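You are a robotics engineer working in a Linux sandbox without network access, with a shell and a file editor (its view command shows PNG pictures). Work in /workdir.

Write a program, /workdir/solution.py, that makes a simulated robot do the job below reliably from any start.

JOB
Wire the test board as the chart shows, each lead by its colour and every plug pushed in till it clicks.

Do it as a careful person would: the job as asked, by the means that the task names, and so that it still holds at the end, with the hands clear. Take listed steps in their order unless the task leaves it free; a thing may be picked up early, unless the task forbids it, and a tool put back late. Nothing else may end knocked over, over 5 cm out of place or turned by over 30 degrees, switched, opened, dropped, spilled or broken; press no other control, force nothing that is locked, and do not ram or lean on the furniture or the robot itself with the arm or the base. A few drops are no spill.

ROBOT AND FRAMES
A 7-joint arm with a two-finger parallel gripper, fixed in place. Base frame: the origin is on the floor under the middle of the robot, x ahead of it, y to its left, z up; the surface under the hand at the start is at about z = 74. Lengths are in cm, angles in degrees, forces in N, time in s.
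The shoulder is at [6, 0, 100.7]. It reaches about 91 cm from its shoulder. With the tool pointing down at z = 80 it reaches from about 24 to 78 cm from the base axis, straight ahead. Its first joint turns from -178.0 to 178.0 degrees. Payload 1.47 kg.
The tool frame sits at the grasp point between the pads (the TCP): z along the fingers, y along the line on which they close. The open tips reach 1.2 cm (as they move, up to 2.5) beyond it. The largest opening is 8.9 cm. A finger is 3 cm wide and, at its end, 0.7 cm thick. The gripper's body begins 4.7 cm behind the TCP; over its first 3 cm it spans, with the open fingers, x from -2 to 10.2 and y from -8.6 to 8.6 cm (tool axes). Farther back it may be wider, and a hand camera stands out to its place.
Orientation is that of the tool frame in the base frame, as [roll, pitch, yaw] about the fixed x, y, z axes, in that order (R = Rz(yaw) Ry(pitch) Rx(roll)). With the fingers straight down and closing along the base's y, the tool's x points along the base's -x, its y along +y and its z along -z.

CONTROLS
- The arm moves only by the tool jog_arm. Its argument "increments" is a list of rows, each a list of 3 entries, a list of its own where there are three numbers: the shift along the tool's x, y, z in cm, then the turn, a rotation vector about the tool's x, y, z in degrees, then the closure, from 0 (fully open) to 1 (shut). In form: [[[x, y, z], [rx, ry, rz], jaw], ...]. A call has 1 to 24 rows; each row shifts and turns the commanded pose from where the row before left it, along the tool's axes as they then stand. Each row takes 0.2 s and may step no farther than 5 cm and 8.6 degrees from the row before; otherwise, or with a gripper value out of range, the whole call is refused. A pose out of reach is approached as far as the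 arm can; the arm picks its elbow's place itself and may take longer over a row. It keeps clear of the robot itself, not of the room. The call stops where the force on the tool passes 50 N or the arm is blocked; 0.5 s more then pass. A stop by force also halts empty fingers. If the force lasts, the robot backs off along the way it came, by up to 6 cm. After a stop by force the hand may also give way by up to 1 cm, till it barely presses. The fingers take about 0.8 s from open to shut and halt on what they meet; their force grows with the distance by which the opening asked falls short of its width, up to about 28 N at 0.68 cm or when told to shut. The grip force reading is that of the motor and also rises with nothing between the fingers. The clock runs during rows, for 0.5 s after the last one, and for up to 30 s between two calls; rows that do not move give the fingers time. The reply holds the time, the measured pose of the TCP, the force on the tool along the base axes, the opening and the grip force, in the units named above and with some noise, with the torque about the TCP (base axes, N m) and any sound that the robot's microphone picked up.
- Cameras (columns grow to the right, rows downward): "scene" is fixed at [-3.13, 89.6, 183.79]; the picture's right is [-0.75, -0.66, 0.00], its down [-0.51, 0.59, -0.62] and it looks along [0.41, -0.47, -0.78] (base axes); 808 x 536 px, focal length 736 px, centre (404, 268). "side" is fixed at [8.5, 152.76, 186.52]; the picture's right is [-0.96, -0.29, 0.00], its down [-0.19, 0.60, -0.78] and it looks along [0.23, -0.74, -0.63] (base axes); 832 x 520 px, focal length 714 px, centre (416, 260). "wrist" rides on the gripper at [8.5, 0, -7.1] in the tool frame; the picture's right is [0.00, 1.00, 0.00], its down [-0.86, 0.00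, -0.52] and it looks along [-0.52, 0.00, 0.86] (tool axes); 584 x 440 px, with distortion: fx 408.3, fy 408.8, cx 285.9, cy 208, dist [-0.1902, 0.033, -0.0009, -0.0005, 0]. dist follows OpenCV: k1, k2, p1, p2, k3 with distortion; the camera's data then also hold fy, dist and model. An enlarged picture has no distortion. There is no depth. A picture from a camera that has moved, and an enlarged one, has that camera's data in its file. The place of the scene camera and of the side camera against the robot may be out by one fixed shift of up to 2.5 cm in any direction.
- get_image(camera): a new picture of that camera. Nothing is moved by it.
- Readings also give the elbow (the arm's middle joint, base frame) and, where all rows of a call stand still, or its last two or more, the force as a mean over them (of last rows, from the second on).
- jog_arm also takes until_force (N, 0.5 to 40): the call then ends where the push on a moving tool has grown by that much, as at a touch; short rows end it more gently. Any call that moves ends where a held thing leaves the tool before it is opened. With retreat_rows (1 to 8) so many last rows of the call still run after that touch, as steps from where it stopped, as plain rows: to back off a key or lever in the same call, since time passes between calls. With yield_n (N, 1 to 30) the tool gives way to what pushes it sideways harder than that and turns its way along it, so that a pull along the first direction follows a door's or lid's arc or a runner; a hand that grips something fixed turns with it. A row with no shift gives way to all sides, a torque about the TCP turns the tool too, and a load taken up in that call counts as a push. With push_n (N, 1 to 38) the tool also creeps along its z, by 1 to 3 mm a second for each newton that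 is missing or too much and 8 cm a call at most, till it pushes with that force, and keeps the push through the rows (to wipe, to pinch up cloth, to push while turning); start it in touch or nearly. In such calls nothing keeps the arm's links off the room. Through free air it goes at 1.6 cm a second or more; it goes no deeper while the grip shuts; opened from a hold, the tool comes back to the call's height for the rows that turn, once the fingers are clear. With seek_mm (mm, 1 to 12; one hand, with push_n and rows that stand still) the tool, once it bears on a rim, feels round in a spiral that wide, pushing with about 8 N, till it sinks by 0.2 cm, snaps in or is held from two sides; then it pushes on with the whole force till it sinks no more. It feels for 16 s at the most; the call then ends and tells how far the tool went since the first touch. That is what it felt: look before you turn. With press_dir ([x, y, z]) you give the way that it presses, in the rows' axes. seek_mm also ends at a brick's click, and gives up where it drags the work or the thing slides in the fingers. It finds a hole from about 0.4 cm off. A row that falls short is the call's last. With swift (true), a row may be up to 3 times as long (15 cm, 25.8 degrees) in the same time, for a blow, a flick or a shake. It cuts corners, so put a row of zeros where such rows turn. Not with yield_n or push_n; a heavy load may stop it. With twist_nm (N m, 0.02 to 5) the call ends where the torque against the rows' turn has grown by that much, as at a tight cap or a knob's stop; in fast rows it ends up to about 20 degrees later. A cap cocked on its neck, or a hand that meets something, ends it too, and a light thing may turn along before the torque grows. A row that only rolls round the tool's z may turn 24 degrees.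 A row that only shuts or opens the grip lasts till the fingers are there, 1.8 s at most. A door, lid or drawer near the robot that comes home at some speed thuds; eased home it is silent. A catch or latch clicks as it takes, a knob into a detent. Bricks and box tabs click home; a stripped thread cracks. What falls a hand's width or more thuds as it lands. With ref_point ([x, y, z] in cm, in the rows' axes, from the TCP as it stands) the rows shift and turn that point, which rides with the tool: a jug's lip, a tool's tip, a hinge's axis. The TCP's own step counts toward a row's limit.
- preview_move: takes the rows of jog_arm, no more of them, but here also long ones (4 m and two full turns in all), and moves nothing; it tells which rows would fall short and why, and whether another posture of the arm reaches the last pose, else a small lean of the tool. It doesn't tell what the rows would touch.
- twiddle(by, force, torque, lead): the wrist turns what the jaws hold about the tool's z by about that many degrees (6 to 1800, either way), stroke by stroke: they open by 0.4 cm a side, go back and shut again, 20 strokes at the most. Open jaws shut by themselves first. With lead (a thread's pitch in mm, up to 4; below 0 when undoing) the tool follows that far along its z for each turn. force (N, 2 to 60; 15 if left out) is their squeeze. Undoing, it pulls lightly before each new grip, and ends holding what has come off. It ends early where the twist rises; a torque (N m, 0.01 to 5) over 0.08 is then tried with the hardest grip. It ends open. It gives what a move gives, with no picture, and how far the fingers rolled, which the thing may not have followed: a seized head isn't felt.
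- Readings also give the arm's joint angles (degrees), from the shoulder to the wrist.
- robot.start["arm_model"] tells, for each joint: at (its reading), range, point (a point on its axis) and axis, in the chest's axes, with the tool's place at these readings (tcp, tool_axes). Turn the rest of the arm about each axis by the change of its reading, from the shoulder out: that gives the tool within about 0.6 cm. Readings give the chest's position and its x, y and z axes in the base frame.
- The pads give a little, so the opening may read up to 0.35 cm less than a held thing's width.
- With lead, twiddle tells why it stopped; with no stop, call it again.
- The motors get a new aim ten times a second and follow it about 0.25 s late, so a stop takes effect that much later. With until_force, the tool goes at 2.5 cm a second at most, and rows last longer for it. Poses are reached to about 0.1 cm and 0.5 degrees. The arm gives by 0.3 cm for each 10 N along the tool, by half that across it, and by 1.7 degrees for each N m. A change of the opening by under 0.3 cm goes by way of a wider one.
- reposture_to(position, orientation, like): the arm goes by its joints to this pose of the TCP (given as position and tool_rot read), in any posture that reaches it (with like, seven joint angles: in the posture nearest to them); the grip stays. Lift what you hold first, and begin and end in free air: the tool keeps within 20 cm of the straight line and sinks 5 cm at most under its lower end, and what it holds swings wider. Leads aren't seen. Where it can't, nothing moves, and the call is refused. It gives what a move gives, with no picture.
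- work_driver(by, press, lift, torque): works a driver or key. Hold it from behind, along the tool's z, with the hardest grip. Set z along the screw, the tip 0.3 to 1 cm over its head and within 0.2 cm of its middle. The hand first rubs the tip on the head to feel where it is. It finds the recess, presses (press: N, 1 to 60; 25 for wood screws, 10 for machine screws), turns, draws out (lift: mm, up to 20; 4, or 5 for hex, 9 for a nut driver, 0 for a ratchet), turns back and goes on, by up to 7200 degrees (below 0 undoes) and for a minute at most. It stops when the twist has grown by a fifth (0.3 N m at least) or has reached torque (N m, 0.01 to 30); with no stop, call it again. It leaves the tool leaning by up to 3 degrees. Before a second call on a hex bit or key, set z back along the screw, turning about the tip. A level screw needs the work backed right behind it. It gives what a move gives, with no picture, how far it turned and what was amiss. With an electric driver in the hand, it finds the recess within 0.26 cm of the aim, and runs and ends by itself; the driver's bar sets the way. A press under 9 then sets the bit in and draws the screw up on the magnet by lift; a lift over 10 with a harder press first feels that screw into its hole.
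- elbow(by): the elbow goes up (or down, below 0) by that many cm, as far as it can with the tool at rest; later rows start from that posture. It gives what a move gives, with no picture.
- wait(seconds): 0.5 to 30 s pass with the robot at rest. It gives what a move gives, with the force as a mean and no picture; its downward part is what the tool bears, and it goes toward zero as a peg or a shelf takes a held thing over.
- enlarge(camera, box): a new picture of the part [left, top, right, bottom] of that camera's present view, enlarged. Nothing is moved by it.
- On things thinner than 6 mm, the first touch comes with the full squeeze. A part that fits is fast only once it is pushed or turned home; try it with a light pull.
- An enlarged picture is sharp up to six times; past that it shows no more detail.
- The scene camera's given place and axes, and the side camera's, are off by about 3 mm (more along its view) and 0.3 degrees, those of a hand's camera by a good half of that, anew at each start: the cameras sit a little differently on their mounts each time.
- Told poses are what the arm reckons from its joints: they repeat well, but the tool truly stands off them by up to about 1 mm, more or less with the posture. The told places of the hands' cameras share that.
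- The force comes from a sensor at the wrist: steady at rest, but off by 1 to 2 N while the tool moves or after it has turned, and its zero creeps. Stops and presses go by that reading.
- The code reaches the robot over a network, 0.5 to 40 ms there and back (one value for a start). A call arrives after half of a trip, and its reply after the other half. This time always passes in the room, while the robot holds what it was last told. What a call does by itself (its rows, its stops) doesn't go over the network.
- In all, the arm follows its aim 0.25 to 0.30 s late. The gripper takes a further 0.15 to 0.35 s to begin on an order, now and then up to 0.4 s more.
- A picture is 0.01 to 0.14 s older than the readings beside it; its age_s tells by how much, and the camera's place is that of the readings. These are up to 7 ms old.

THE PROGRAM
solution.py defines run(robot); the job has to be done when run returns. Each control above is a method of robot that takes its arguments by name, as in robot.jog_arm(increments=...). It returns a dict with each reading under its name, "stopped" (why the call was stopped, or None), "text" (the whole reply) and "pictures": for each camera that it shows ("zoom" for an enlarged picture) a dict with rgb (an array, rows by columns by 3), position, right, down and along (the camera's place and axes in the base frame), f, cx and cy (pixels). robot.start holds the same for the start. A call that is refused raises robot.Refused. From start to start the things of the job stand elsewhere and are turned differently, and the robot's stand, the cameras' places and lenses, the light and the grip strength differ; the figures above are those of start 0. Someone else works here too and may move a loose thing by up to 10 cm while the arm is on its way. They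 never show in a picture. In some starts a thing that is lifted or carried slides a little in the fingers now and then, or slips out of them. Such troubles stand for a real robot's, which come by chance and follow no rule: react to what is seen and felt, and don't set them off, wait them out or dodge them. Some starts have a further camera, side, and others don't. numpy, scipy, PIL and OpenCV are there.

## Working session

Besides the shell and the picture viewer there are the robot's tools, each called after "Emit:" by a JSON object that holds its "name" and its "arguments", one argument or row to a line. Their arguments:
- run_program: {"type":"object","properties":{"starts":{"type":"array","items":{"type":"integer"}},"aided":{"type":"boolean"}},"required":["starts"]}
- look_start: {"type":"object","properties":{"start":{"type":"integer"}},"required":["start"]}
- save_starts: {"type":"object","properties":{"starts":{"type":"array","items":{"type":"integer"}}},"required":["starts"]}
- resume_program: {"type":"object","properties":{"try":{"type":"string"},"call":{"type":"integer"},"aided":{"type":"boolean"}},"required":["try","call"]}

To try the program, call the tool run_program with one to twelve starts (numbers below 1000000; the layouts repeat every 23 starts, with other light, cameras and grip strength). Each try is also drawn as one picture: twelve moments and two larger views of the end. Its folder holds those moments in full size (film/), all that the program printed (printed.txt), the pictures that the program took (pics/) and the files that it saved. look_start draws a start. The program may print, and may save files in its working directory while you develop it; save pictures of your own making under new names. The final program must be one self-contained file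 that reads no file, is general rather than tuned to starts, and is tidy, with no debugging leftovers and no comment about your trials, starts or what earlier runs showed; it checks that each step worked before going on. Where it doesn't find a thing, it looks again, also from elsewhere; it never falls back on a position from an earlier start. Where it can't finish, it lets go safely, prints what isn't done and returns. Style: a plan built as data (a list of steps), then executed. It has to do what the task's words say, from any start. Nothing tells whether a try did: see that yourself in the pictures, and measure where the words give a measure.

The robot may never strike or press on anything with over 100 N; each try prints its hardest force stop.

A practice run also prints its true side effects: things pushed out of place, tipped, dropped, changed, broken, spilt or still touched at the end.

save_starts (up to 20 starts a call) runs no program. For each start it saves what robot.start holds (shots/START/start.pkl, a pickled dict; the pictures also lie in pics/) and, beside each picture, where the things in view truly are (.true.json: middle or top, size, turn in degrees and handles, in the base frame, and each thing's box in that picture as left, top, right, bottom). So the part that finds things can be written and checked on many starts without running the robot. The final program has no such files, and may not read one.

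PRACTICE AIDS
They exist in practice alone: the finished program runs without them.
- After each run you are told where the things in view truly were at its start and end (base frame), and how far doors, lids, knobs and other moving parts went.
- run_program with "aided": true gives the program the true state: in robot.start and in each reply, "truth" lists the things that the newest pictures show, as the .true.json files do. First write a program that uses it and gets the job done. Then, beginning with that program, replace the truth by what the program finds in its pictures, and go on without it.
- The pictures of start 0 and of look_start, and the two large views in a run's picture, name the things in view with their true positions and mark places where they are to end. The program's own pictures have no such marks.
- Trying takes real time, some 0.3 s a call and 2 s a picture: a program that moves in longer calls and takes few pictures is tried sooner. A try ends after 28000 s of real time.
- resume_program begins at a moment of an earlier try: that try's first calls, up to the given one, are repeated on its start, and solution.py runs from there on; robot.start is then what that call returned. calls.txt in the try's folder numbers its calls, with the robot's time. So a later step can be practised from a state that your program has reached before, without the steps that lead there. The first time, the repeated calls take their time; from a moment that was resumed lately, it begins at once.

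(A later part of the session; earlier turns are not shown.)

```bash
cd /workdir; cat src/f_job.py
```

```text
# ---------------------------------------------------------------- the job

class Wirer:
    """The steps of the job, and what they have found out so far."""

    def __init__(self, robot):
        self.robot, self.arm = robot, Arm(robot)
        self.mount = tool_pose(robot.start).inverse() @ View(robot.start["pictures"]["wrist"]).camera
        self.rng = np.random.default_rng(0)
        self.outlook = functools.lru_cache(maxsize=None)(self.outlook)
        self.face_views = []  # the board's face as it was first seen
        self.wiring = {}  # colour: its two sockets, the left one first
        self.clicked = {}  # socket: the colour of the plug that clicked into it
        self.setbacks = dict.fromkeys(COLOURS, 0.0)
        self.shifts = dict.fromkeys(COLOURS, 0)  # how often a lead was merely shifted since its last click
        self.failures = []  # the hand poses that were tried in vain since the last click
        self.unseen = dict.fromkeys(COLOURS, 0)  # for how many surveys a lead has lacked a plug
        self.pops = 0  # plugs that were heard to come out and are not yet accounted for
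        self.twins = None  # colour: the lead that was first found wound round this one
        self.scene = None
        self.far_end = None  # where the cable's other end lies, while a plug is held

    # ---- looking

    def outlook(self, camera, target):
        """A tool pose in reach from which the wrist camera looks at a target from about this place."""
        arm, camera, target = self.arm, np.array(camera, float), np.array(target, float)
        outward = unit((camera - arm.frame.local(arm.kinematics.shoulder)) * [1, 1, 0])
        facing = np.degrees(np.arctan2(outward[1], outward[0]))
        choices = itertools.product((0, 3, -3, 6, -6, 10, -10, -14), (0, 5, 10),
                                    (0, facing / 2, facing, 60, -60, 100, -100))
        for shift, rise, spin in sorted(choices, key=lambda c: abs(c[0]) + 1.2 * c[1] + abs(c[2]) / 10):
            place = camera + shift * outward + rise * Z
            along = unit(target - place)
            down = unit(np.cross(along, turn(Z, spin) @ -Y))
            tool = Pose(place, np.c_[np.cross(down, along), down, along]) @ self.mount.inverse()
            joints = arm.kinematics.solve(arm.frame @ tool)
            if joints is not None and joints[3] < 158 and clearance(tool, FULL_OPENING) > 4:
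                return tool
        return None

    def shots_from(self, stations):
        """Go to each (camera place, target) in turn and yield a wrist picture with the tool's pose in the room."""
        for camera, target in stations:
            tool = self.outlook(tuple(camera), target)
            if tool is not None:
                self.arm.travel(tool)
                yield self.arm.picture(), tool_pose(self.arm.reading)

    def views(self, shots):
        return [View(picture, self.arm.frame, self.arm.camera_offset) for picture, _ in shots]

    def lead_view(self, picture, tool, opening):
        frame = self.arm.frame
        return LeadView(picture, frame, self.arm.camera_offset, frame.inverse() @ tool, opening)

    def close_view(self, point, reach):
        """An enlarged wrist picture of what lies within reach of a point."""
        arm, start = self.arm, self.robot.start["pictures"]["wrist"]
        view = View(start)
        view.camera = arm.pose @ self.mount
        size = np.array(view.rgb.shape[1::-1])
        half = np.minimum(size / size[1] * reach * start["f"] / np.linalg.norm(point - view.camera.p), size / 2)
        middle = np.clip(view.project(point), half, size - half)
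        return self.lead_view(arm.picture(np.r_[middle - half, middle + half]), tool_pose(arm.reading), arm.opening)

    def rise(self):
        """Take the empty hand up and away from the board."""
        for _ in range(3):
            here = self.arm.pose
            if here.p[2] < SAFE_HEIGHT - 2:
                self.arm.move(Pose(np.array([min(here.p[0], -7.0), here.p[1], SAFE_HEIGHT]), here.R))

    def survey(self, pops, widely):
        """Look at all the leads, and measure the board anew if it no longer stands where it did."""
        arm = self.arm
        arm.jaw = 1.0
        arm.stay()
        stations = SURVEY
        if widely:
            stations = [(camera + self.rng.uniform(-3, 3, 3), target) for camera, target in WIDE_SURVEY]
        shots = list(self.shots_from(stations if arm.pose.p[1] > 0 else stations[::-1]))
        facing = [view for view in self.views(shots) if view.camera.p[0] < -10]
        marks, drift = fit_board(facing, functools.partial(find_labels, self.face_views), 1e-3)
        #DBG log("drift", marks, drift.p, "%.2f" % drift.heading)
        if marks < 4 or np.abs(drift.apply(box_corners(BASE_PLATE)) - box_corners(BASE_PLATE)).max() > 0.3:
            self.measure_board()
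        views = [self.lead_view(picture, tool, 0.0) for picture, tool in shots]
        self.scene = Scene(views, self.clicked, pops)
        #DBG debug_scene(self, views)

    # ---- finding the board and the chart

    def spot_board(self):
        """Find the board roughly with the room's cameras, or failing that by looking round."""
        arm, start = self.arm, self.robot.start
        table = Pose(np.r_[arm.kinematics.shoulder[:2], TABLE_HEIGHT_GUESS])
        fixed = [name for name in start["pictures"] if name != "wrist"]
        pictures = [start["pictures"][name] for name in fixed]
        for azimuth in (0, 45, 90, -45, -90, None):
            for picture in pictures:
                score, pose = match_block_tops([View(picture)], table, 90, 1.0, np.arange(-180, 180, 4))
                if score > 0.65:
                    arm.frame = pose
                    return
            if azimuth is not None:
                arm.travel(Pose(table.apply(turn(Z, azimuth) @ [36, 0, 42]), hand_axes(azimuth, 45)))
                pictures = [arm.picture()] + [self.robot.get_image(camera=name)["pictures"][name] for name in fixed]
        raise Trouble("the test board was not found")

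    def measure_board(self):
        """Find the wrist camera's true place and the board's exact pose: from its sockets, later from their labels."""
        arm = self.arm
        here = arm.pose
        if here.p[0] > -6:
            arm.move(Pose(np.array([-6.0, here.p[1], max(here.p[2], 28.0)]), here.R))
        arm.set_opening(FULL_OPENING)
        marks, rise = find_sockets, 10.0
        if self.face_views:
            marks, rise = functools.partial(find_labels, self.face_views), 1e-3
        for shift in (0, 4, -4):
            stations = [((-7, shift, 42), (-4, shift, 0))]
            stations += [((-22, y + shift, 27), (-5, y + shift, 0)) for y in (15, 0, -15)]
            shots = list(self.shots_from(stations))
            offsets = [offset for offset in itertools.starmap(camera_offset, shots) if offset is not None]
            if offsets and not self.face_views:
                arm.camera_offset = np.median(offsets, axis=0)
            _, rough = match_block_tops(self.views(shots), Pose(), 11, 0.35, np.arange(-18, 18.1, 1.0))
            arm.frame = arm.frame @ rough
            found, exact = fit_board(self.views(shots[1:]), marks, rise)
            arm.frame = arm.frame @ exact
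            self.outlook.cache_clear()
            #DBG log("board", offsets, rough.p, exact.p, exact.heading, (rough @ exact).p, (rough @ exact).heading, found)
            if found >= 7:
                self.face_views = self.face_views or self.views(shots[1:])
                return
        raise Trouble("the board's sockets were not found")

    def study_chart(self):
        stations = [((-14 + back, aside, 48), (11, aside, 17)) for back, aside in ((0, 0), (-4, 4), (2, -4), (-6, 0))]
        for shot in self.shots_from(stations):
            rows = read_chart(*self.views([shot]), self.face_views)
            if rows:
                self.wiring = {colour: sorted((device, letter), key=SOCKETS.get, reverse=True)
                               for device, colour, letter in rows}
                return
        raise Trouble("the chart could not be read")

    # ---- deciding what to take next

    def open_sockets(self, colour):
        return [socket for socket in self.wiring[colour] if self.clicked.get(socket) != colour]

    def anchored(self, colour):
        return colour in self.clicked.values()

    def mate_of(self, plug):
        """The plug at the lead's other end, or None if it was not seen."""
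        return next((other for other in self.scene.plugs if other.colour == plug.colour and other is not plug), None)

    def side_of(self, plug):
        """+1 for a lead's left end, -1 for its right end."""
        mate = self.mate_of(plug)
        return 1 if (plug.pose.p[1] > mate.pose.p[1] if mate else plug.pose.R[1, 0] > 0) else -1

    def errands(self, colour):
        """For each plug of a lead that could be taken next: (handicap, plug, its socket).

        The socket is None where the whole lead has to be drawn out and laid anew, on top of the others.
        A half-wired lead comes first, then one near the table's edge, then one that seated plugs
        would soon shut in; a lead that lies under others has to wait. Of two that are wound together,
        one is seated by one end only, and the other is drawn off over its free end."""
        sockets, setbacks, twin = self.open_sockets(colour), self.setbacks[colour], self.twins.get(colour)
        plugs = [plug for plug in self.scene.plugs if plug.colour == colour]
        for plug in plugs if sockets else ():
            mate = self.mate_of(plug)
            free = [socket for socket in sockets if not (mate and mate.socket == socket)]
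            if self.clicked.get(plug.socket) == colour:
                yield -5.0 + 0.3 * setbacks, plug, None
            elif plug.socket in free or len(free) == 1:
                yield -12.0 + setbacks, plug, plug.socket if plug.socket in free else free[0]
            elif self.anchored(twin):
                gaps = [np.linalg.norm(end.pose.p - plug.pose.p) for end in self.scene.loose if end.colour == twin]
                yield -24.0 + 2.0 * setbacks + 0.2 * sum(gaps), plug, None
            else:
                depth = min(other.pose.p[0] - 5.0 * (abs(other.pose.p[1]) > 28.5) for other in plugs) + 14
                plugged = [self.scene.plugged(other) for other in self.scene.crossings(colour)]
                urgency = 15.0 if twin else max(depth, 0.3 * depth, 13.0 * self.scene.exposure(colour) - 2.0)
                handicap = setbacks - urgency + 3.0 * plugged.count(False)
                side = self.side_of(plug)
                socket = free[0 if side > 0 else 1]
                stretch = side * (SOCKETS[socket] - mate.pose.p[1]) if mate else 0.0
                if stretch > STRETCH - 1 and not against_board(mate) and not any(plugged):
                    slack = 0.1 * max(0.0, STRETCH + 8 - stretch)
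                    yield handicap + slack + bowing(outlet(seat(socket)), outlet(mate.pose)), plug, socket
                else:
                    yield handicap + (12.0 if twin else 2.0), plug, None

    def moves_for(self, plug, socket):
        """The ways in which the hand could deal with a plug."""
        arm, scene, colour = self.arm, self.scene, plug.colour
        socket, landing = (socket, None) if socket else (
            landing_place(arm, scene, plug, self.wiring[colour], self.rng) or (self.wiring[colour][0], None))
        grasp = plug_grasp(arm, scene, plug, socket, 3.0 + self.shifts[colour], self.failures)
        if grasp and (grasp.socket or plug.socket is None):
            grasp.landing = landing
            yield grasp
        if plug.socket is None and against_board(plug) and not (grasp and grasp.cost < 2.5):
            stroke = rake_stroke(arm, scene, plug, self.failures)
            if stroke:
                stroke.cost += 0.5 * self.shifts[colour]
                yield stroke

    def choose_move(self):
        errands = [errand for colour in self.wiring for errand in self.errands(colour)]
        best = (np.inf, None)
        for handicap, plug, socket in sorted(errands, key=lambda errand: errand[0]):
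            for move in self.moves_for(plug, socket) if handicap < best[0] else ():
                #DBG log("option", plug.colour, plug.pose.p, round(plug.pose.heading), "%.2f + %.2f" % (handicap, move.cost), move.opening, move.socket, move.landing and move.landing.p, move.slide.any())
                if handicap + move.cost < best[0]:
                    best = (handicap + move.cost, move)
        return best[1]

    # ---- handling a plug

    def free_move(self, *goals, **options):
        stopped = self.arm.move(*goals, **options)
        if stopped:
            raise Trouble(f"a move was stopped: {stopped}")

    def feel_to(self, goal, step):
        """Move the fingers among the leads. Where they touch a little early they ease off, else they go back."""
        arm, start = self.arm, self.arm.pose
        if arm.move(goal, step=step, until_force=3.0):
            if np.linalg.norm(arm.pose.p - goal.p) > 0.45:
                arm.move(start, step=step, until_force=4.0)
                raise Trouble("the fingers met something beside the plug")
            arm.move(arm.pose.shifted(0.15 * Z))

    def reach_for(self, move):
        """Bring the fingers down beside a plug, after a close look at it; returns the plug's pose."""
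        arm, plug, near = self.arm, move.plug, withdrawn(move.tool)
        arm.travel(overhead(arm, move))
        arm.jaw = 1 - move.opening / FULL_OPENING
        self.free_move(near.shifted(1.5 * Z), step=3.0)
        self.free_move(near, step=0.6)
        pose, tool = plug.pose, move.tool
        if move.opening:
            view = self.close_view(plug.pose.p, 5.0)
            pose = fit_plug([view], plug.colour, plug.pose, (0.5, 0.5, 0.05, 1, 1, 10))[0]
            score = plug_scores([view], plug.colour, pose.p[None], pose.R[None])[0]
            #DBG debug_fit("near", view, plug.colour, pose, plug.pose, 0, score)
            if score < 0.6 or np.linalg.norm(pose.p - plug.pose.p) > 0.8:
                raise Trouble(f"the {plug.colour} plug is not where it was seen")
            swing = turn(Z, wrap(pose.heading - plug.pose.heading))
            refined = Pose(np.r_[pose.p[:2], plug.pose.p[2]] + swing @ (tool.p - plug.pose.p), swing @ tool.R)
            tool = refined if clearance(refined, move.opening) > 0.05 else tool
        entry = tool.shifted(-move.slide)
        self.free_move(*([withdrawn(entry)] if move.slide.any() else []), withdrawn(entry, 2.0), step=1.0)
        self.feel_to(entry, 0.25)
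        if move.slide.any():
            self.feel_to(arm.pose.shifted(move.slide), 0.4)
        return pose

    def rake(self, move):
        """Sweep a plug out from the board with the shut fingers."""
        arm = self.arm
        self.reach_for(move)
        tips = move.tool.apply([0, 0, FINGER_TIP])
        arm.move(move.tool.shifted(min(RAKE_END - tips[0], -4.0) * X), step=0.4, until_force=8.0)
        arm.move(withdrawn(arm.pose.shifted(0.3 * X), 3.0), step=0.5, until_force=4.0)
        self.back_out()

    def take(self, move):
        """Shut the fingers on a plug; returns its pose in the tool frame."""
        arm, pose = self.arm, self.reach_for(move)
        arm.set_opening(0)
        if not 1.2 < arm.opening < 1.95:
            raise Trouble(f"the fingers shut to {arm.opening} cm on the {move.plug.colour} plug")
        return arm.pose.inverse() @ pose

    def ease_off(self, distance):
        """Give way to a cable that tugs at the hand, as far as the board allows."""
        arm = self.arm
        goal = arm.pose.shifted(distance * unit(arm.force + 1e-6))
        goal.p[2] = max(goal.p[2], min(arm.pose.p[2], 4.0))
        if clearance(goal, arm.opening) > 0.3:
            arm.move(goal, step=0.5, until_force=6.0)

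    def back_out(self):
        """Raise the empty hand from among the leads, slipping free of any that hooks on it."""
        arm = self.arm
        for _ in range(5):
            here = arm.pose
            goal = Pose(np.r_[here.p[:2], SAFE_HEIGHT - 1] - X * np.clip(here.p[0] + 7, 0, 5), here.R)
            if here.p[2] > SAFE_HEIGHT - 2 or not arm.move(goal, step=0.5, until_force=4.0):
                return
            self.ease_off(2.0)

    def carry(self, *goals):
        """Move a held plug gently; its lead must not catch on anything."""
        stopped = self.arm.move(*goals, step=0.5, until_force=6.0)
        if self.arm.opening < 1.0:
            raise Trouble("the plug slipped out")
        if stopped:
            self.ease_off(2.5)
            raise Snag("the lead caught on something")

    def route(self, goal):
        """Waypoints to a tool pose, bowed away from the board as far as the hand needs."""
        poses = self.arm.path(self.arm.pose, goal, 2.0)
        arch = np.sqrt(np.sin(np.pi * np.arange(1, len(poses) + 1) / len(poses)) + 1e-9)
        for bow in np.arange(0, 12, 1.5):
            bowed = [pose.shifted(-bow * share * X) for pose, share in zip(poses, arch)]
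            if all(clearance(pose, 1.5) > 1.0 for pose in bowed[:-1]):
                break
        return bowed

    def lift(self, plug, height):
        """Raise a plug, drawing it back along its cable and away from the board or out of its socket."""
        here = self.arm.pose
        back = -unit(plug.pose.R[:, 0] * [1, 1, 0])
        back[0] = min(back[0], 0.0) if plug.pose.p[0] > -10 else back[0]
        out = -X * np.clip(plug.pose.p[0] + 8, 0, 3)
        rise = max(height - plug.pose.p[2], 1.0) * Z
        if plug.socket:
            self.clicked.pop(plug.socket, None)
            self.arm.move(here.shifted(-2.5 * X), step=0.3, until_force=25.0)
            self.arm.sounds.clear()
            self.carry(here.shifted(-4 * X + rise))
        elif lies_under(self.scene, plug):
            self.carry(here.shifted(3.5 * back + 0.3 * Z), here.shifted(4 * back + out + rise))
        else:
            self.carry(here.shifted(0.3 * out + 0.8 * Z), here.shifted(2.0 * back + out + rise))

    def lay_out(self, move, held):
        """Draw a lead out from under the others till it dangles, and pay it out along the table toward its socket."""
        arm, top, side = self.arm, move.landing, self.side_of(move.plug)
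        here = arm.pose @ held
        crossings = self.scene.crossings(move.plug.colour).values()
        beyond = max([side * here.p[1]] + [np.max(side * places) + 15 for places in crossings])
        raised = next((pose for reach in (38, 30, 20, 10) for pose in aloft(-11.0, side * min(beyond, reach), side)
                       if arm.reaches(pose @ held.inverse())), top)
        low = Pose(np.array([top.p[0], SOCKETS[move.socket], CARRY_HEIGHT + 3]), turn(Z, top.heading))
        stations = [here.shifted([min(-9.0 - here.p[0], 0.0), 0, 3]), Pose(np.r_[raised.p[:2], 22.0], raised.R),
                    raised, top, top.shifted((low.p - top.p) * [0, 0.55, 0.35]), low]
        for station in stations:
            self.carry(*self.route(station @ held.inverse()))
        self.far_end = top.p * [1, 1, 0]

    def bring_down(self):
        """Lower a held plug over the free strip of table, at a slant so that its lead lies down stretched.

        Returns the spot over which it began."""
        here = self.arm.pose
        x, y, z = np.clip(here.p[0], -14.0, -8.0), *here.p[1:]
        side, drop = -np.copysign(1, y), max(z - 10.0, 0.0)
        for place in ((x, y, z - 0.1 * drop), (x, y + 0.75 * side * drop, z - drop)):
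            self.arm.move(Pose(np.array(place), here.R), step=0.5, until_force=6.0)
        return np.array([x, y, 0.0])

    def let_go(self):
        arm = self.arm
        arm.set_opening(max(RELEASE_OPENING, arm.opening + 0.5))
        arm.move(withdrawn(arm.pose), step=0.5, until_force=4.0)

    def lay_down(self, colour, held):
        """Lay the held plug on a free spot."""
        arm = self.arm
        if arm.pose.p[2] > 15:
            below = self.bring_down()
            self.far_end = self.far_end if self.anchored(colour) else below
        tool = resting_place(arm, self.scene, colour, held, self.far_end, self.anchored(colour), self.rng)
        if tool is None:
            raise Trouble(f"there is no free spot for the {colour} plug")
        self.carry(*self.route(Pose(np.r_[tool.p[:2], arm.pose.p[2]], tool.R)))
        arm.move(tool.shifted(0.1 * Z), step=0.4, until_force=3.0)
        self.let_go()
        self.back_out()

    def push_home(self, socket, held):
        """Bring the held plug to its socket and push; tells whether it clicked."""
        arm = self.arm
        level = home_pose(arm, socket, held)
        if level is None:
            return False
        self.carry(*self.route(level.shifted([-3.7, 0, CARRY_HEIGHT - SOCKET_HEIGHT])))
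        for force, spiral, up, tip in PUSHES:
            home = home_pose(arm, socket, drooped(held, tip)) or level
            self.carry(home.shifted([-3.3, 0, up + 0.15]))
            #DBG debug_hand(self, held)
            arm.move(home.shifted([-0.1, 0, up]), step=0.22, until_force=4.0)
            #DBG log("touch", arm.pose.p - home.p)
            at_board, heard = arm.pose.p[0] > home.p[0] - PIN_LENGTH - 1.0, len(arm.sounds)
            if at_board:
                arm.stay(3, push_n=force, seek_mm=spiral, press_dir=(arm.pose.R.T @ X).tolist())
            #DBG log("pushed", tip, arm.pose.p - home.p, arm.sounds, "roll %.0f" % np.degrees(np.arcsin(-home.R[2, 1])))
            if arm.sounds[heard:] and arm.sounds[-1].endswith("snap"):
                return True
            arm.move(arm.pose.shifted(-2.0 * X), step=0.3)
            if not at_board or arm.opening < 1.0:
                break
        return False

    def seat_plug(self, move, held):
        """Take the held plug to its socket, laying its lead out first if need be; tells whether it clicked."""
        try:
            self.lift(move.plug, CARRY_HEIGHT)
            if move.landing:
                self.lay_out(move, held)
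            return self.push_home(move.socket, held)
        except Snag:
            #DBG log("SNAG")
            self.setbacks[move.plug.colour] += 4.0 * self.anchored(move.plug.colour)
            return False

    def handle(self, move):
        """Take a plug and seat it, or shift it to where it can be taken better; tells whether it clicked."""
        colour, mate = move.plug.colour, self.mate_of(move.plug)
        self.shifts[colour] += move.socket is None
        if not move.opening:
            self.rake(move)
            return False
        held = self.take(move)
        self.far_end = outlet(mate.pose) if mate else move.plug.pose.p - self.side_of(move.plug) * CABLE_LENGTH * Y
        #DBG debug_hand(self, held)
        if move.socket is None or self.arm.opening > 1.5:
            overboard = move.plug.pose.p[0] < -20 and self.unseen[colour]
            self.lift(move.plug, DANGLE_HEIGHT if overboard else 3.0)
        elif self.seat_plug(move, squared(held)):
            self.clicked[move.socket] = colour
            self.let_go()
            return True
        self.lay_down(colour, held)
        return False

    def recover(self):
        """Set down whatever the fingers hold, let go and take the hand up."""
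        arm = self.arm
        if arm.jaw == 1.0 and arm.opening > 0.2 and arm.pose.p[2] > 3.5:
            self.bring_down()
            arm.move(Pose(np.r_[arm.pose.p[:2], 2.5], arm.pose.R), step=0.4, until_force=3.0)
        if arm.opening > 0.2:
            self.let_go()
        self.back_out()

    def take_stock(self):
        """Look at the table anew and strike off plugs that have come out; tells whether all others are seen in."""
        self.rise()
        self.pops += " ".join(self.arm.sounds).count("pop")
        self.arm.sounds.clear()
        self.survey(self.pops, widely=any(self.unseen.values()))
        if self.twins is None:
            self.twins = self.scene.twins()
        for colour in COLOURS:
            found = sum(plug.colour == colour for plug in self.scene.plugs)
            self.unseen[colour] = self.unseen[colour] + 1 if found < 2 else 0
        seen = {plug.socket: plug.colour for plug in self.scene.seated}
        empty = [socket for socket, colour in self.clicked.items() if seen.get(socket) != colour]
        gone = [socket for socket in empty if self.unseen[self.clicked[socket]] not in (1, 2)]
        self.clicked = {socket: colour for socket, colour in self.clicked.items() if socket not in gone}
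        self.pops = min(self.pops, len(empty) - len(gone))
        #DBG log("seen", len(seen), "clicked", len(self.clicked), "empty", empty, "pops", self.pops, "unseen", {c: n for c, n in self.unseen.items() if n})
        return not empty

    def attempt(self, move):
        """Make a move, and note how it went for the choice of the next one."""
        #DBG debug_grasp(move)
        colour = move.plug.colour
        try:
            if self.handle(move):
                self.setbacks[colour], self.shifts[colour], self.failures = 0.0, 0, []
                return
        except Trouble as trouble:
            print(f"Starting over with the {colour} lead: {trouble}")
            #DBG log("TROUBLE", trouble)
            self.setbacks[colour] += 1.0
            self.recover()
        self.setbacks[colour] += 0.5 * bool(move.socket)
        self.failures.append(move.tool)

    def wire(self):
        """Seat one plug after another, looking at the table anew each time, till all are seen to be in."""
        idle = 0
        for _ in range(MOST_ROUNDS):
            move = None
            try:
                if self.take_stock() and not self.missing():
                    return
                if 1 not in self.unseen.values():
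                    move = self.choose_move()
            except Trouble as trouble:
                print(f"Looking again: {trouble}")
            idle = 0 if move else idle + 1
            if move:
                self.attempt(move)
            elif idle >= MOST_IDLE_ROUNDS:
                raise Trouble("no further plug can be found or reached")
        raise Trouble("too many rounds")

    def missing(self):
        return [f"the {colour} lead is not in {socket}"
                for colour in self.wiring for socket in self.open_sockets(colour)]


PLAN = [
    ("find the board", Wirer.spot_board),
    ("measure its sockets", Wirer.measure_board),
    ("read the chart", Wirer.study_chart),
    ("plug in every lead", Wirer.wire),
    ("clear the hand", Wirer.rise),
]


def run(robot):
    #DBG robot = Logged(robot)
    wirer = Wirer(robot)
    for number, (_, step) in enumerate(PLAN):
        try:
            step(wirer)
        except Trouble as trouble:
            print(f"Not done: {', '.join(name for name, _ in PLAN[number:])} ({trouble}).", *wirer.missing(), sep="\n")
            with contextlib.suppress(Trouble):
                wirer.recover()
            return
    print("The board is wired as the chart shows.")
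```

```bash
cd /workdir; cat src/a_head.py src/b2_arm.py; cat build.sh; cat src/z_debug.py
```

```text
"""Wire the test board: join each device to its controller socket with the lead of its colour.

Lengths are in cm, angles in degrees, forces in N. Once the board is found, everything is
reckoned in its frame: the origin is on the table under the middle of its face, x leads into
the board, y to the left along it, z up. A plug's frame sits in its body, with x toward the pin.
"""
import contextlib
import functools
import itertools
from dataclasses import dataclass, field

import cv2
import numpy as np
from scipy import ndimage
from scipy.optimize import least_squares, linear_sum_assignment
from scipy.spatial import ConvexHull, cKDTree
from scipy.spatial.transform import Rotation

# The board: each socket's place along it, and its blocks as (right end, left end, height, colour).
SOCKETS = {"SCALE": 23.6, "READER": 17.6, "A": 12.0, "B": 7.5, "C": 3.0, "D": -1.5, "E": -6.0,
           "VALVES": -11.6, "DOOR": -17.6, "LAMP": -23.6}
SOCKET_HEIGHT, LABEL_HEIGHT = 3.95, 5.95
BLOCKS = {"SCALE": (20.8, 26.4, 8.4, "dark"), "READER": (14.8, 20.4, 10.0, "yellow"),
          "CONTROLLER": (-8.0, 14.0, 9.8, "white"), "VALVES": (-14.4, -8.8, 9.0, "blue"),
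          "DOOR": (-20.4, -14.8, 7.8, "red"), "LAMP": (-26.4, -20.8, 8.4, "dark")}
BLOCK_DEPTH = 7.4
BASE_PLATE = ((-0.3, -27.0, 0.0), (8.0, 27.0, 1.2))
LAMP_TOWER = ((1.8, -25.4, 0.0), (5.4, -21.8, 15.0))
CHART_STAND = ((7.5, -28.0, 0.0), (30.0, 28.0, 12.0))
TABLE_HEIGHT_GUESS = 74.0

# The chart: where its rows and columns lie from its table's top left corner, and its tints against the paper.
CHART_ROWS = 3.0 + 4.75 * np.arange(5)
CHART_LABEL, CHART_STRIPE, CHART_LETTER = (1.1, 12.0), (15.0, 29.0), (32.0, 37.4)
CHART_LETTER_SCALE = 1.57
DEVICE_TINTS = {"SCALE": (0.4, 0.44, 0.53), "READER": (1.0, 0.9, 0.28), "VALVES": (0.3, 0.52, 0.88),
                "DOOR": (0.82, 0.32, 0.3), "LAMP": (0.26, 0.27, 0.29)}
LEAD_TINTS = {"red": (0.95, 0.24, 0.25), "yellow": (1.03, 0.95, 0.28), "green": (0.4, 0.85, 0.3),
              "blue": (0.28, 0.52, 1.0), "white": (1.03, 1.05, 1.08)}

# The leads.
COLOURS = ("red", "yellow", "green", "blue", "white")
HUES = {"red": 0.0, "yellow": 47.0, "green": 108.0, "blue": 222.0}
CONTRASTS = {"red": (1, -0.8, -0.2), "yellow": (0.7, 0.3, -1), "green": (-0.4, 1.2, -0.9), "blue": (-1, -0.2, 1.2),
             "white": (2.6, -2.2, 0)}
TABLE_TINT = np.array([0.55, 0.63, 0.59])
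LEAD_ZONE = ((-34.0, -52.0, -1.0), (12.0, 52.0, 8.0))
BODY = np.array([1.5, 0.7, 0.7])  # half sizes
BODY_ROUNDING = 0.22
PIN_LENGTH, BOOT_LENGTH = 0.9, 1.0
CABLE_LENGTH, CABLE_RADIUS = 36.0, 0.21

# The hand, in the tool frame.
FULL_OPENING = 8.9
FINGER_TIP, FINGER_HALF_WIDTH, FINGER_THICKNESS = 2.45, 1.55, 0.7
OPEN_TIP_CORNER = np.array([1.55, 5.18, 1.05])
RELEASE_OPENING = 2.5

# The work: where the wrist camera stands and what it aims at for a survey of the leads.
SURVEY = [((-18, 27, 32), (-12.5, 27, 0)), ((-3, 13, 32), (-13, 13, 0)), ((-18, 0, 32), (-12.5, 0, 0)),
          ((-3, -13, 32), (-13, -13, 0)), ((-18, -27, 32), (-12.5, -27, 0))]
WIDE_SURVEY = [((-8, 42, 38), (-8, 40, 0))] + SURVEY + [((-8, -42, 38), (-8, -40, 0))]
SAFE_HEIGHT, CARRY_HEIGHT, DANGLE_HEIGHT = 20.0, 6.5, 46.0
RAKE_HEIGHT, RAKE_END = 0.15, -8.0
SAFE_STRIP = 16.5  # farther than this from the board, a lead is near the table's edge
TWIST_LENGTH = 13.0  # leads that touch over a longer stretch may be wound round each other
STRETCH = 25.0  # a free end nearer than this to the seated one is pushed off by the stiff cable
# Tries at a socket: force, search width in mm, aim above the socket, and how far the pin is tipped up.
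PUSHES = ((17.0, 5.0, 0.05, 3.0), (19.0, 8.0, 0.2, 10.0), (21.0, 8.0, -0.2, -5.0))
MOST_ROUNDS, MOST_IDLE_ROUNDS = 45, 8

X, Y, Z = np.eye(3)


class Trouble(Exception):
    """A step did not work out."""


class Snag(Trouble):
    """A carried lead caught on something."""


# ---------------------------------------------------------------- geometry

def unit(v):
    return v / np.linalg.norm(v, axis=-1, keepdims=True)


def wrap(degrees):
    return (degrees + 180) % 360 - 180


def turn(axis, degrees):
    """The rotation matrix about an axis, by so many degrees for each unit of its length."""
    return cv2.Rodrigues(np.asarray(axis, float) * np.radians(degrees))[0]


def hand_axes(heading, lean, roll=0.0):
    """Tool axes with the fingers down and the camera ahead; a lean swings the tips forward."""
    return turn(Z, heading) @ turn(X, roll) @ turn(Y, -lean) @ np.diag([1.0, -1.0, -1.0])


def grid(xs, ys, zs):
    """All points with these coordinates, as an array of shape (len(xs), len(ys), len(zs), 3)."""
    return np.stack(np.meshgrid(xs, ys, zs, indexing="ij"), axis=-1).astype(float)


def box_corners(box):
    return grid(*zip(*box)).reshape(-1, 3)


def box_distance(points, box):
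    """The distance of each point from an axis-parallel box; below zero inside it."""
    beyond = np.maximum(np.array(box[0]) - points, points - np.array(box[1]))
    return np.linalg.norm(np.maximum(beyond, 0), axis=-1) + np.minimum(beyond.max(axis=-1), 0)


@dataclass
class Pose:
    p: np.ndarray = field(default_factory=lambda: np.zeros(3))
    R: np.ndarray = field(default_factory=lambda: np.eye(3))

    def __matmul__(self, other):
        return Pose(self.p + self.R @ other.p, self.R @ other.R)

    def inverse(self):
        return Pose(-self.R.T @ self.p, self.R.T)

    def apply(self, points):
        return np.asarray(points) @ self.R.T + self.p

    def local(self, points):
        return (np.asarray(points) - self.p) @ self.R

    def shifted(self, shift):
        return Pose(self.p + shift, self.R)

    @property
    def heading(self):
        return np.degrees(np.arctan2(self.R[1, 0], self.R[0, 0]))

    @property
    def pitch(self):
        return np.degrees(np.arcsin(self.R[2, 0]))


BOARD_BOXES = [((0.0, right, 0.0), (BLOCK_DEPTH, left, height))
               for right, left, height, _ in BLOCKS.values()] + [BASE_PLATE, LAMP_TOWER, CHART_STAND]
CHART_SHEET = ((-1.5, -28.0, 0.0), (12.0, 28.0, 32.0))
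CHART = Pose(np.array([9.5, 0.0, 10.8]), turn(Y, 30))  # roughly: its lower edge, with z up the sheet


def seat(socket):
    """The pose of a plug that is pushed home in this socket."""
    return Pose(np.array([-BODY[0], SOCKETS[socket], SOCKET_HEIGHT]))


def outlet(plug_pose):
    """Where the cable leaves a plug."""
    return plug_pose.apply([-BODY[0] - BOOT_LENGTH, 0, 0])


# ---------------------------------------------------------------- the arm

class Kinematics:
    """The arm's joints, for telling what it can reach with its elbow up."""

    def __init__(self, start):
        model = start["arm_model"]
        chest = Pose(np.array(start["chest position"]), np.array(start["chest axes"]).T)
        self.rest, self.range = np.array(model["at"]), np.array(model["range"])
        self.points, self.axes = chest.apply(model["point"]), unit(np.array(model["axis"]) @ chest.R.T)
        self.tool = tool_pose(start)
        self.shoulder = self.points[0]

    def forward(self, joints):
        link, points, axes = Pose(), [], []
        for point, axis, angle in zip(self.points, self.axes, joints - self.rest):
            points.append(link.apply(point))
            axes.append(link.R @ axis)
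            R = turn(axis, angle)
            link = link @ Pose(point - R @ point, R)
        return link @ self.tool, np.array(points), np.array(axes)

    def azimuth(self, point):
        return np.degrees(np.arctan2(*(point - self.shoulder)[1::-1]))

    def twist(self, pose):
        """How far the hand is turned away from facing outward from the shoulder."""
        return wrap(np.degrees(np.arctan2(pose.R[0, 1], -pose.R[1, 1])) - self.azimuth(pose.p))

    def solve(self, pose, least_bend=22):
        """Joint angles for a pose, with room left at every joint, or None."""
        joints = np.array([self.azimuth(pose.p), 10, 0, 100, 0, 60, -self.twist(pose)], float)
        for _ in range(60):
            tool, points, axes = self.forward(joints)
            error = np.r_[(pose.p - tool.p) / 30, Rotation.from_matrix(pose.R @ tool.R.T).as_rotvec()]
            if np.abs(error).max() < 1e-3:
                room = np.minimum(joints - self.range[:, 0], self.range[:, 1] - joints)
                return joints if room.min() > 6 and joints[3] > least_bend else None
            J = np.r_[np.cross(axes, tool.p - points).T / 30, axes.T]
            J[:, 2] *= 0.15
            step = np.degrees(J.T @ np.linalg.solve(J @ J.T + 1e-3 * np.eye(6), error))
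            joints += step * min(1.0, 15 / np.abs(step).max())
        return None


def tool_pose(reading):
    return Pose(np.array(reading["position"], float),
                Rotation.from_euler("xyz", reading["tool_rot"], degrees=True).as_matrix())


class Arm:
    """Moves and pictures, with all poses given in the board's frame."""

    def __init__(self, robot):
        self.robot, self.reading = robot, robot.start
        self.kinematics = Kinematics(robot.start)
        self.frame = Pose()
        self.camera_offset = np.zeros(3)
        self.jaw = 0.0
        self.sounds = []

    @property
    def pose(self):
        return self.frame.inverse() @ tool_pose(self.reading)

    @property
    def opening(self):
        return self.reading["opening"]

    @property
    def force(self):
        return np.array(self.reading["contact_force"]) @ self.frame.R

    def reaches(self, pose, least_bend=22):
        return self.kinematics.solve(self.frame @ pose, least_bend) is not None

    def call(self, control, **arguments):
        """Run a control; returns why it stopped early, if it did."""
        try:
            self.reading = getattr(self.robot, control)(**arguments)
        except self.robot.Refused as refusal:
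            raise Trouble(f"the robot refused {control}: {refusal}")
        if self.reading.get("heard"):
            self.sounds.append(str(self.reading["heard"]))
        return self.reading["stopped"]

    def path(self, start, goal, step):
        """Poses along a straight move whose turn does not pass the wrist's stop."""
        a, b = self.frame @ start, self.frame @ goal
        swing = (self.kinematics.twist(b) - self.kinematics.twist(a)
                 + wrap(self.kinematics.azimuth(b.p) - self.kinematics.azimuth(a.p)))
        if Rotation.from_matrix(start.R.T @ goal.R).magnitude() < np.radians(30):
            swing = 0.0
        tilt = Rotation.from_matrix(start.R.T @ turn(Z, -swing) @ goal.R).as_rotvec(degrees=True)
        count = int(max(np.linalg.norm(goal.p - start.p) / step, (abs(swing) + np.linalg.norm(tilt)) / 7.5)) + 1
        return [Pose(start.p + share * (goal.p - start.p), turn(Z, share * swing) @ start.R @ turn(tilt, share))
                for share in np.arange(1, count + 1) / count]

    def move(self, *goals, step=4.0, **options):
        """Go through these poses in straight lines; returns why it stopped early, if it did."""
        poses = [self.pose]
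        for goal in goals:
            poses += self.path(poses[-1], goal, step)
        steps = [before.inverse() @ after for before, after in zip(poses, poses[1:])]
        rows = [[s.p.tolist(), Rotation.from_matrix(s.R).as_rotvec(degrees=True).tolist(), self.jaw] for s in steps]
        for first in range(0, len(rows), 24):
            stopped = self.call("jog_arm", increments=rows[first:first + 24], **options)
            if stopped:
                return stopped
        return None

    def stay(self, rows=1, **options):
        return self.call("jog_arm", increments=[[[0, 0, 0], [0, 0, 0], self.jaw]] * rows, **options)

    def set_opening(self, opening):
        self.jaw = float(np.clip(1 - opening / FULL_OPENING, 0, 1))
        return self.stay()

    def travel(self, goal):
        """Take the empty hand through free air, ending with the elbow up."""
        pose = self.frame @ goal
        joints = self.kinematics.solve(pose)
        if joints is None:
            raise Trouble("a pose is out of reach")
        if np.abs(joints - self.reading["joint angles"]).max() > 25:
            try:
                self.call("reposture_to", position=pose.p.tolist(), like=joints.tolist(),
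                          orientation=Rotation.from_matrix(pose.R).as_euler("xyz", degrees=True).tolist())
                return
            except Trouble:
                pass
        stopped = self.move(goal)
        if stopped:
            raise Trouble(f"the arm was stopped on its way: {stopped}")

    def picture(self, box=None):
        if box is None:
            return self.robot.get_image(camera="wrist")["pictures"]["wrist"]
        return self.robot.enlarge(camera="wrist", box=[int(edge) for edge in box])["pictures"]["zoom"]
#!/bin/bash
# build.sh dev [extra]  |  build.sh final
cd /workdir/src
P="a_head.py b_view.py b2_arm.py c_board.py d_leads.py e_grasp.py f_job.py"
if [ "$1" = final ]; then cat $P | grep -v '#DBG' > ../solution.py
else cat $P z_debug.py ${2:+$2.py} | sed 's/#DBG //' > ../solution.py; fi
python3 -m py_compile ../solution.py


import pickle, time
np.set_printoptions(precision=2, suppress=True, linewidth=200)
_LOG = {"n": 0, "t": 0.0, "f": None, "last": None}
COL = {'red': (0, 0, 255), 'yellow': (0, 220, 255), 'green': (0, 200, 0), 'blue': (255, 80, 0), 'white': (255, 255, 255)}
def log(*a):
    with open("log.txt", "a") as f:
        print("%d t%.0f" % (_LOG["n"], _LOG["t"]), *a, *(["cpu %.1f" % time.process_time()] if a[0] in ("drift", "seen", "MOVE") else []), file=f)
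def _bgr(rgb): return np.ascontiguousarray(np.clip(rgb, 0, 255).astype(np.uint8)[:, :, ::-1])
class Logged:
    def __init__(s, robot): s.r = robot; s.start = robot.start; s.Refused = robot.Refused; s.arm = None; s.calls = {}
    def __getattr__(s, name):
        def f(**k):
            if _LOG["t"] > 1700 and not _LOG.get("over"): _LOG["over"] = 1; raise SystemExit("dev time cap")
            _LOG["n"] += 1
            try: r = getattr(s.r, name)(**k)
            except s.r.Refused as e:
                log("  REFUSED", name, e); raise
            _LOG["t"] = r.get("time", _LOG["t"]); _LOG["last"] = r
            if r.get("truth"): _LOG["truth"] = r["truth"]
            s.calls[_LOG["n"]] = {a: b for a, b in r.items() if a not in ("pictures", "text")}
            if name not in ("get_image", "enlarge"):
                P = _LOG["arm"].frame.inverse() @ tool_pose(r) if "arm" in _LOG else tool_pose(r)
                log("  .", name[:4], len(k.get("increments", [])), {a: b for a, b in k.items() if a in ("until_force", "push_n")} or "", P.p,
                    "F", r["contact_force"], "o", r["opening"], "q", np.round(r["joint angles"]).astype(int), r.get("heard", ""), (r["stopped"] or "")[:110])
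            return r
        return f
_init = Arm.__init__
def _arm_init(self, robot): _init(self, robot); _LOG["arm"] = self
Arm.__init__ = _arm_init
def draw_scene(S, V, k=10):
    P = grid(np.arange(6, -30, -1 / k), np.arange(46, -46, -1 / k), [0.3])[:, :, 0]
    im = np.zeros(P.shape[:2] + (3,), np.float32); best = np.full(P.shape[:2], 1e9)
    for v in V:
        d = np.linalg.norm(P - v.camera.p, axis=-1); d[v.sample(v.hand.astype(np.uint8), P, 1.) > 0] = 1e9; m = d < best; best[m] = d[m]; im[m] = v.colours(P[m], 0)
    im = _bgr(im * 0.6); px = lambda p: (int((46 - p[1]) * k), int((6 - p[0]) * k))
    for c, pts in S.cables.items():
        for p in pts: cv2.circle(im, px(p), 1, COL[c] if p[2] < 0.6 else (255, 0, 255) if p[2] < 1.2 else (255, 255, 0) if p[2] < 2.5 else (0, 128, 255), -1)
    for g in S.plugs:
        q = g.pose.apply([[1.5, .7, 0], [2.4, 0, 0], [1.5, -.7, 0], [-1.5, -.7, 0], [-1.5, .7, 0]]); cv2.polylines(im, [np.array([px(p) for p in q])], True, COL[g.colour], 1)
        cv2.putText(im, g.socket or '%.1f' % g.pose.p[2], px(g.pose.p + [2, 1, 0]), 0, .4, (255, 255, 255))
    return im
def debug_scene(w, views):
    im = draw_scene(w.scene, views); cv2.putText(im, str(_LOG["n"]), (5, 20), 0, .7, (255, 255, 255))
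    _LOG["im"] = (im, "scene_%03d.jpg" % _LOG["n"]); cv2.imwrite(_LOG["im"][1], im)
    a = w.arm
    pickle.dump(dict(frame=(a.frame.p, a.frame.R), off=a.camera_offset, calls=w.robot.calls, wiring=w.wiring,
                     start={k: v for k, v in w.robot.start.items() if k != "pictures"}), open("state.pkl", "wb"))
    sc = {k: max(plug_scores(views, c, seat(k).p[None], seat(k).R[None])[0] for c in COLOURS) for k in SOCKETS}
    log("seat scores min in %.2f max out %.2f" % (min([v for k, v in sc.items() if k in w.clicked] + [9]), max([v for k, v in sc.items() if k not in w.clicked] + [-9])))
    log("SCENE", "; ".join("%s %.1f %.1f %.1f %d" % (g.colour[0], *g.pose.p, g.pose.heading) for g in w.scene.loose))
def debug_grasp(g):
    R = g.tool.R
    log("MOVE", g.plug.colour, g.plug.pose.p, g.socket, g.landing and g.landing.p, "cost %.2f" % g.cost, "o", g.opening, "slide %.1f" % (g.slide @ g.plug.pose.R[:, 0]), "tool", g.tool.p, "lean %.0f roll %.0f" % (np.degrees(np.arcsin(R[2, 0])), np.degrees(np.arcsin(-R[2, 1]))),
        "held", g.plug and g.tool.local(g.plug.pose.p))
    im, name = _LOG["im"]
    for part in hand_parts(g.opening)[0:6:3]:
        q = g.tool.apply(part[part[:, 2] > 2])[[0, 1, 3, 2]]
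        cv2.polylines(im, [np.array([(int((46 - p[1]) * 10), int((6 - p[0]) * 10)) for p in q])], True, (0, 0, 0), 2)
    cv2.imwrite(name, im)
def debug_fit(name, view, colour, pose, before, support, extra):
    d = before.inverse() @ pose
    log("FIT", name, colour, "shift", d.p, "turn", Rotation.from_matrix(d.R).as_rotvec(degrees=True), "support", support, extra)
    im = _bgr(view.rgb)
    for P, c in ((before, (255, 0, 255)), (pose, (0, 0, 0))):
        cv2.polylines(im, [cv2.convexHull(np.round(view.project(P.apply(BODY_SURFACE)) * 8).astype(np.int32))], True, c, 1, cv2.LINE_AA, 3)
    cv2.circle(im, tuple(int(a) for a in view.project(pose.apply([2.4, 0, 0]))), 3, (0, 0, 255), -1)
    cv2.putText(im, "%d %s" % (_LOG["n"], name), (5, 25), 0, .8, (255, 255, 255), 2)
    cv2.imwrite("fit_%03d_%s.jpg" % (_LOG["n"], name), im)
def true_plugs(w):
    T = _LOG.get("truth") or []
    if isinstance(T, dict): T = T.get("things", [])
    return [(t["name"][:-5], w.arm.frame.local(t["centre"]), t) for t in T if t["name"].endswith("plug")]
def debug_hand(w, held):
    a = w.arm; expected = a.pose @ held
    view = w.close_view(expected.p, 3.4)
    T = sorted(true_plugs(w), key=lambda t: np.linalg.norm(t[1] - expected.p))
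    if T: log("TRUE in hand", T[0][0], expected.local(T[0][1]), T[0][2].get("tilt"), T[0][2].get("size"), "o", a.opening)
    im = _bgr(view.rgb)
    cv2.polylines(im, [cv2.convexHull(np.round(view.project(expected.apply(BODY_SURFACE)) * 8).astype(np.int32))], True, (255, 0, 255), 1, cv2.LINE_AA, 3)
    cv2.putText(im, "%d hand" % _LOG["n"], (5, 25), 0, .8, (255, 255, 255), 2)
    cv2.imwrite("fit_%03d_hand.jpg" % _LOG["n"], im)
    pickle.dump(dict(tool=(a.pose.p, a.pose.R), held=(held.p, held.R), frame=(a.frame.p, a.frame.R), off=a.camera_offset, true=T[:1], o=a.opening), open("hand_%03d.pkl" % _LOG["n"], "wb"))
```

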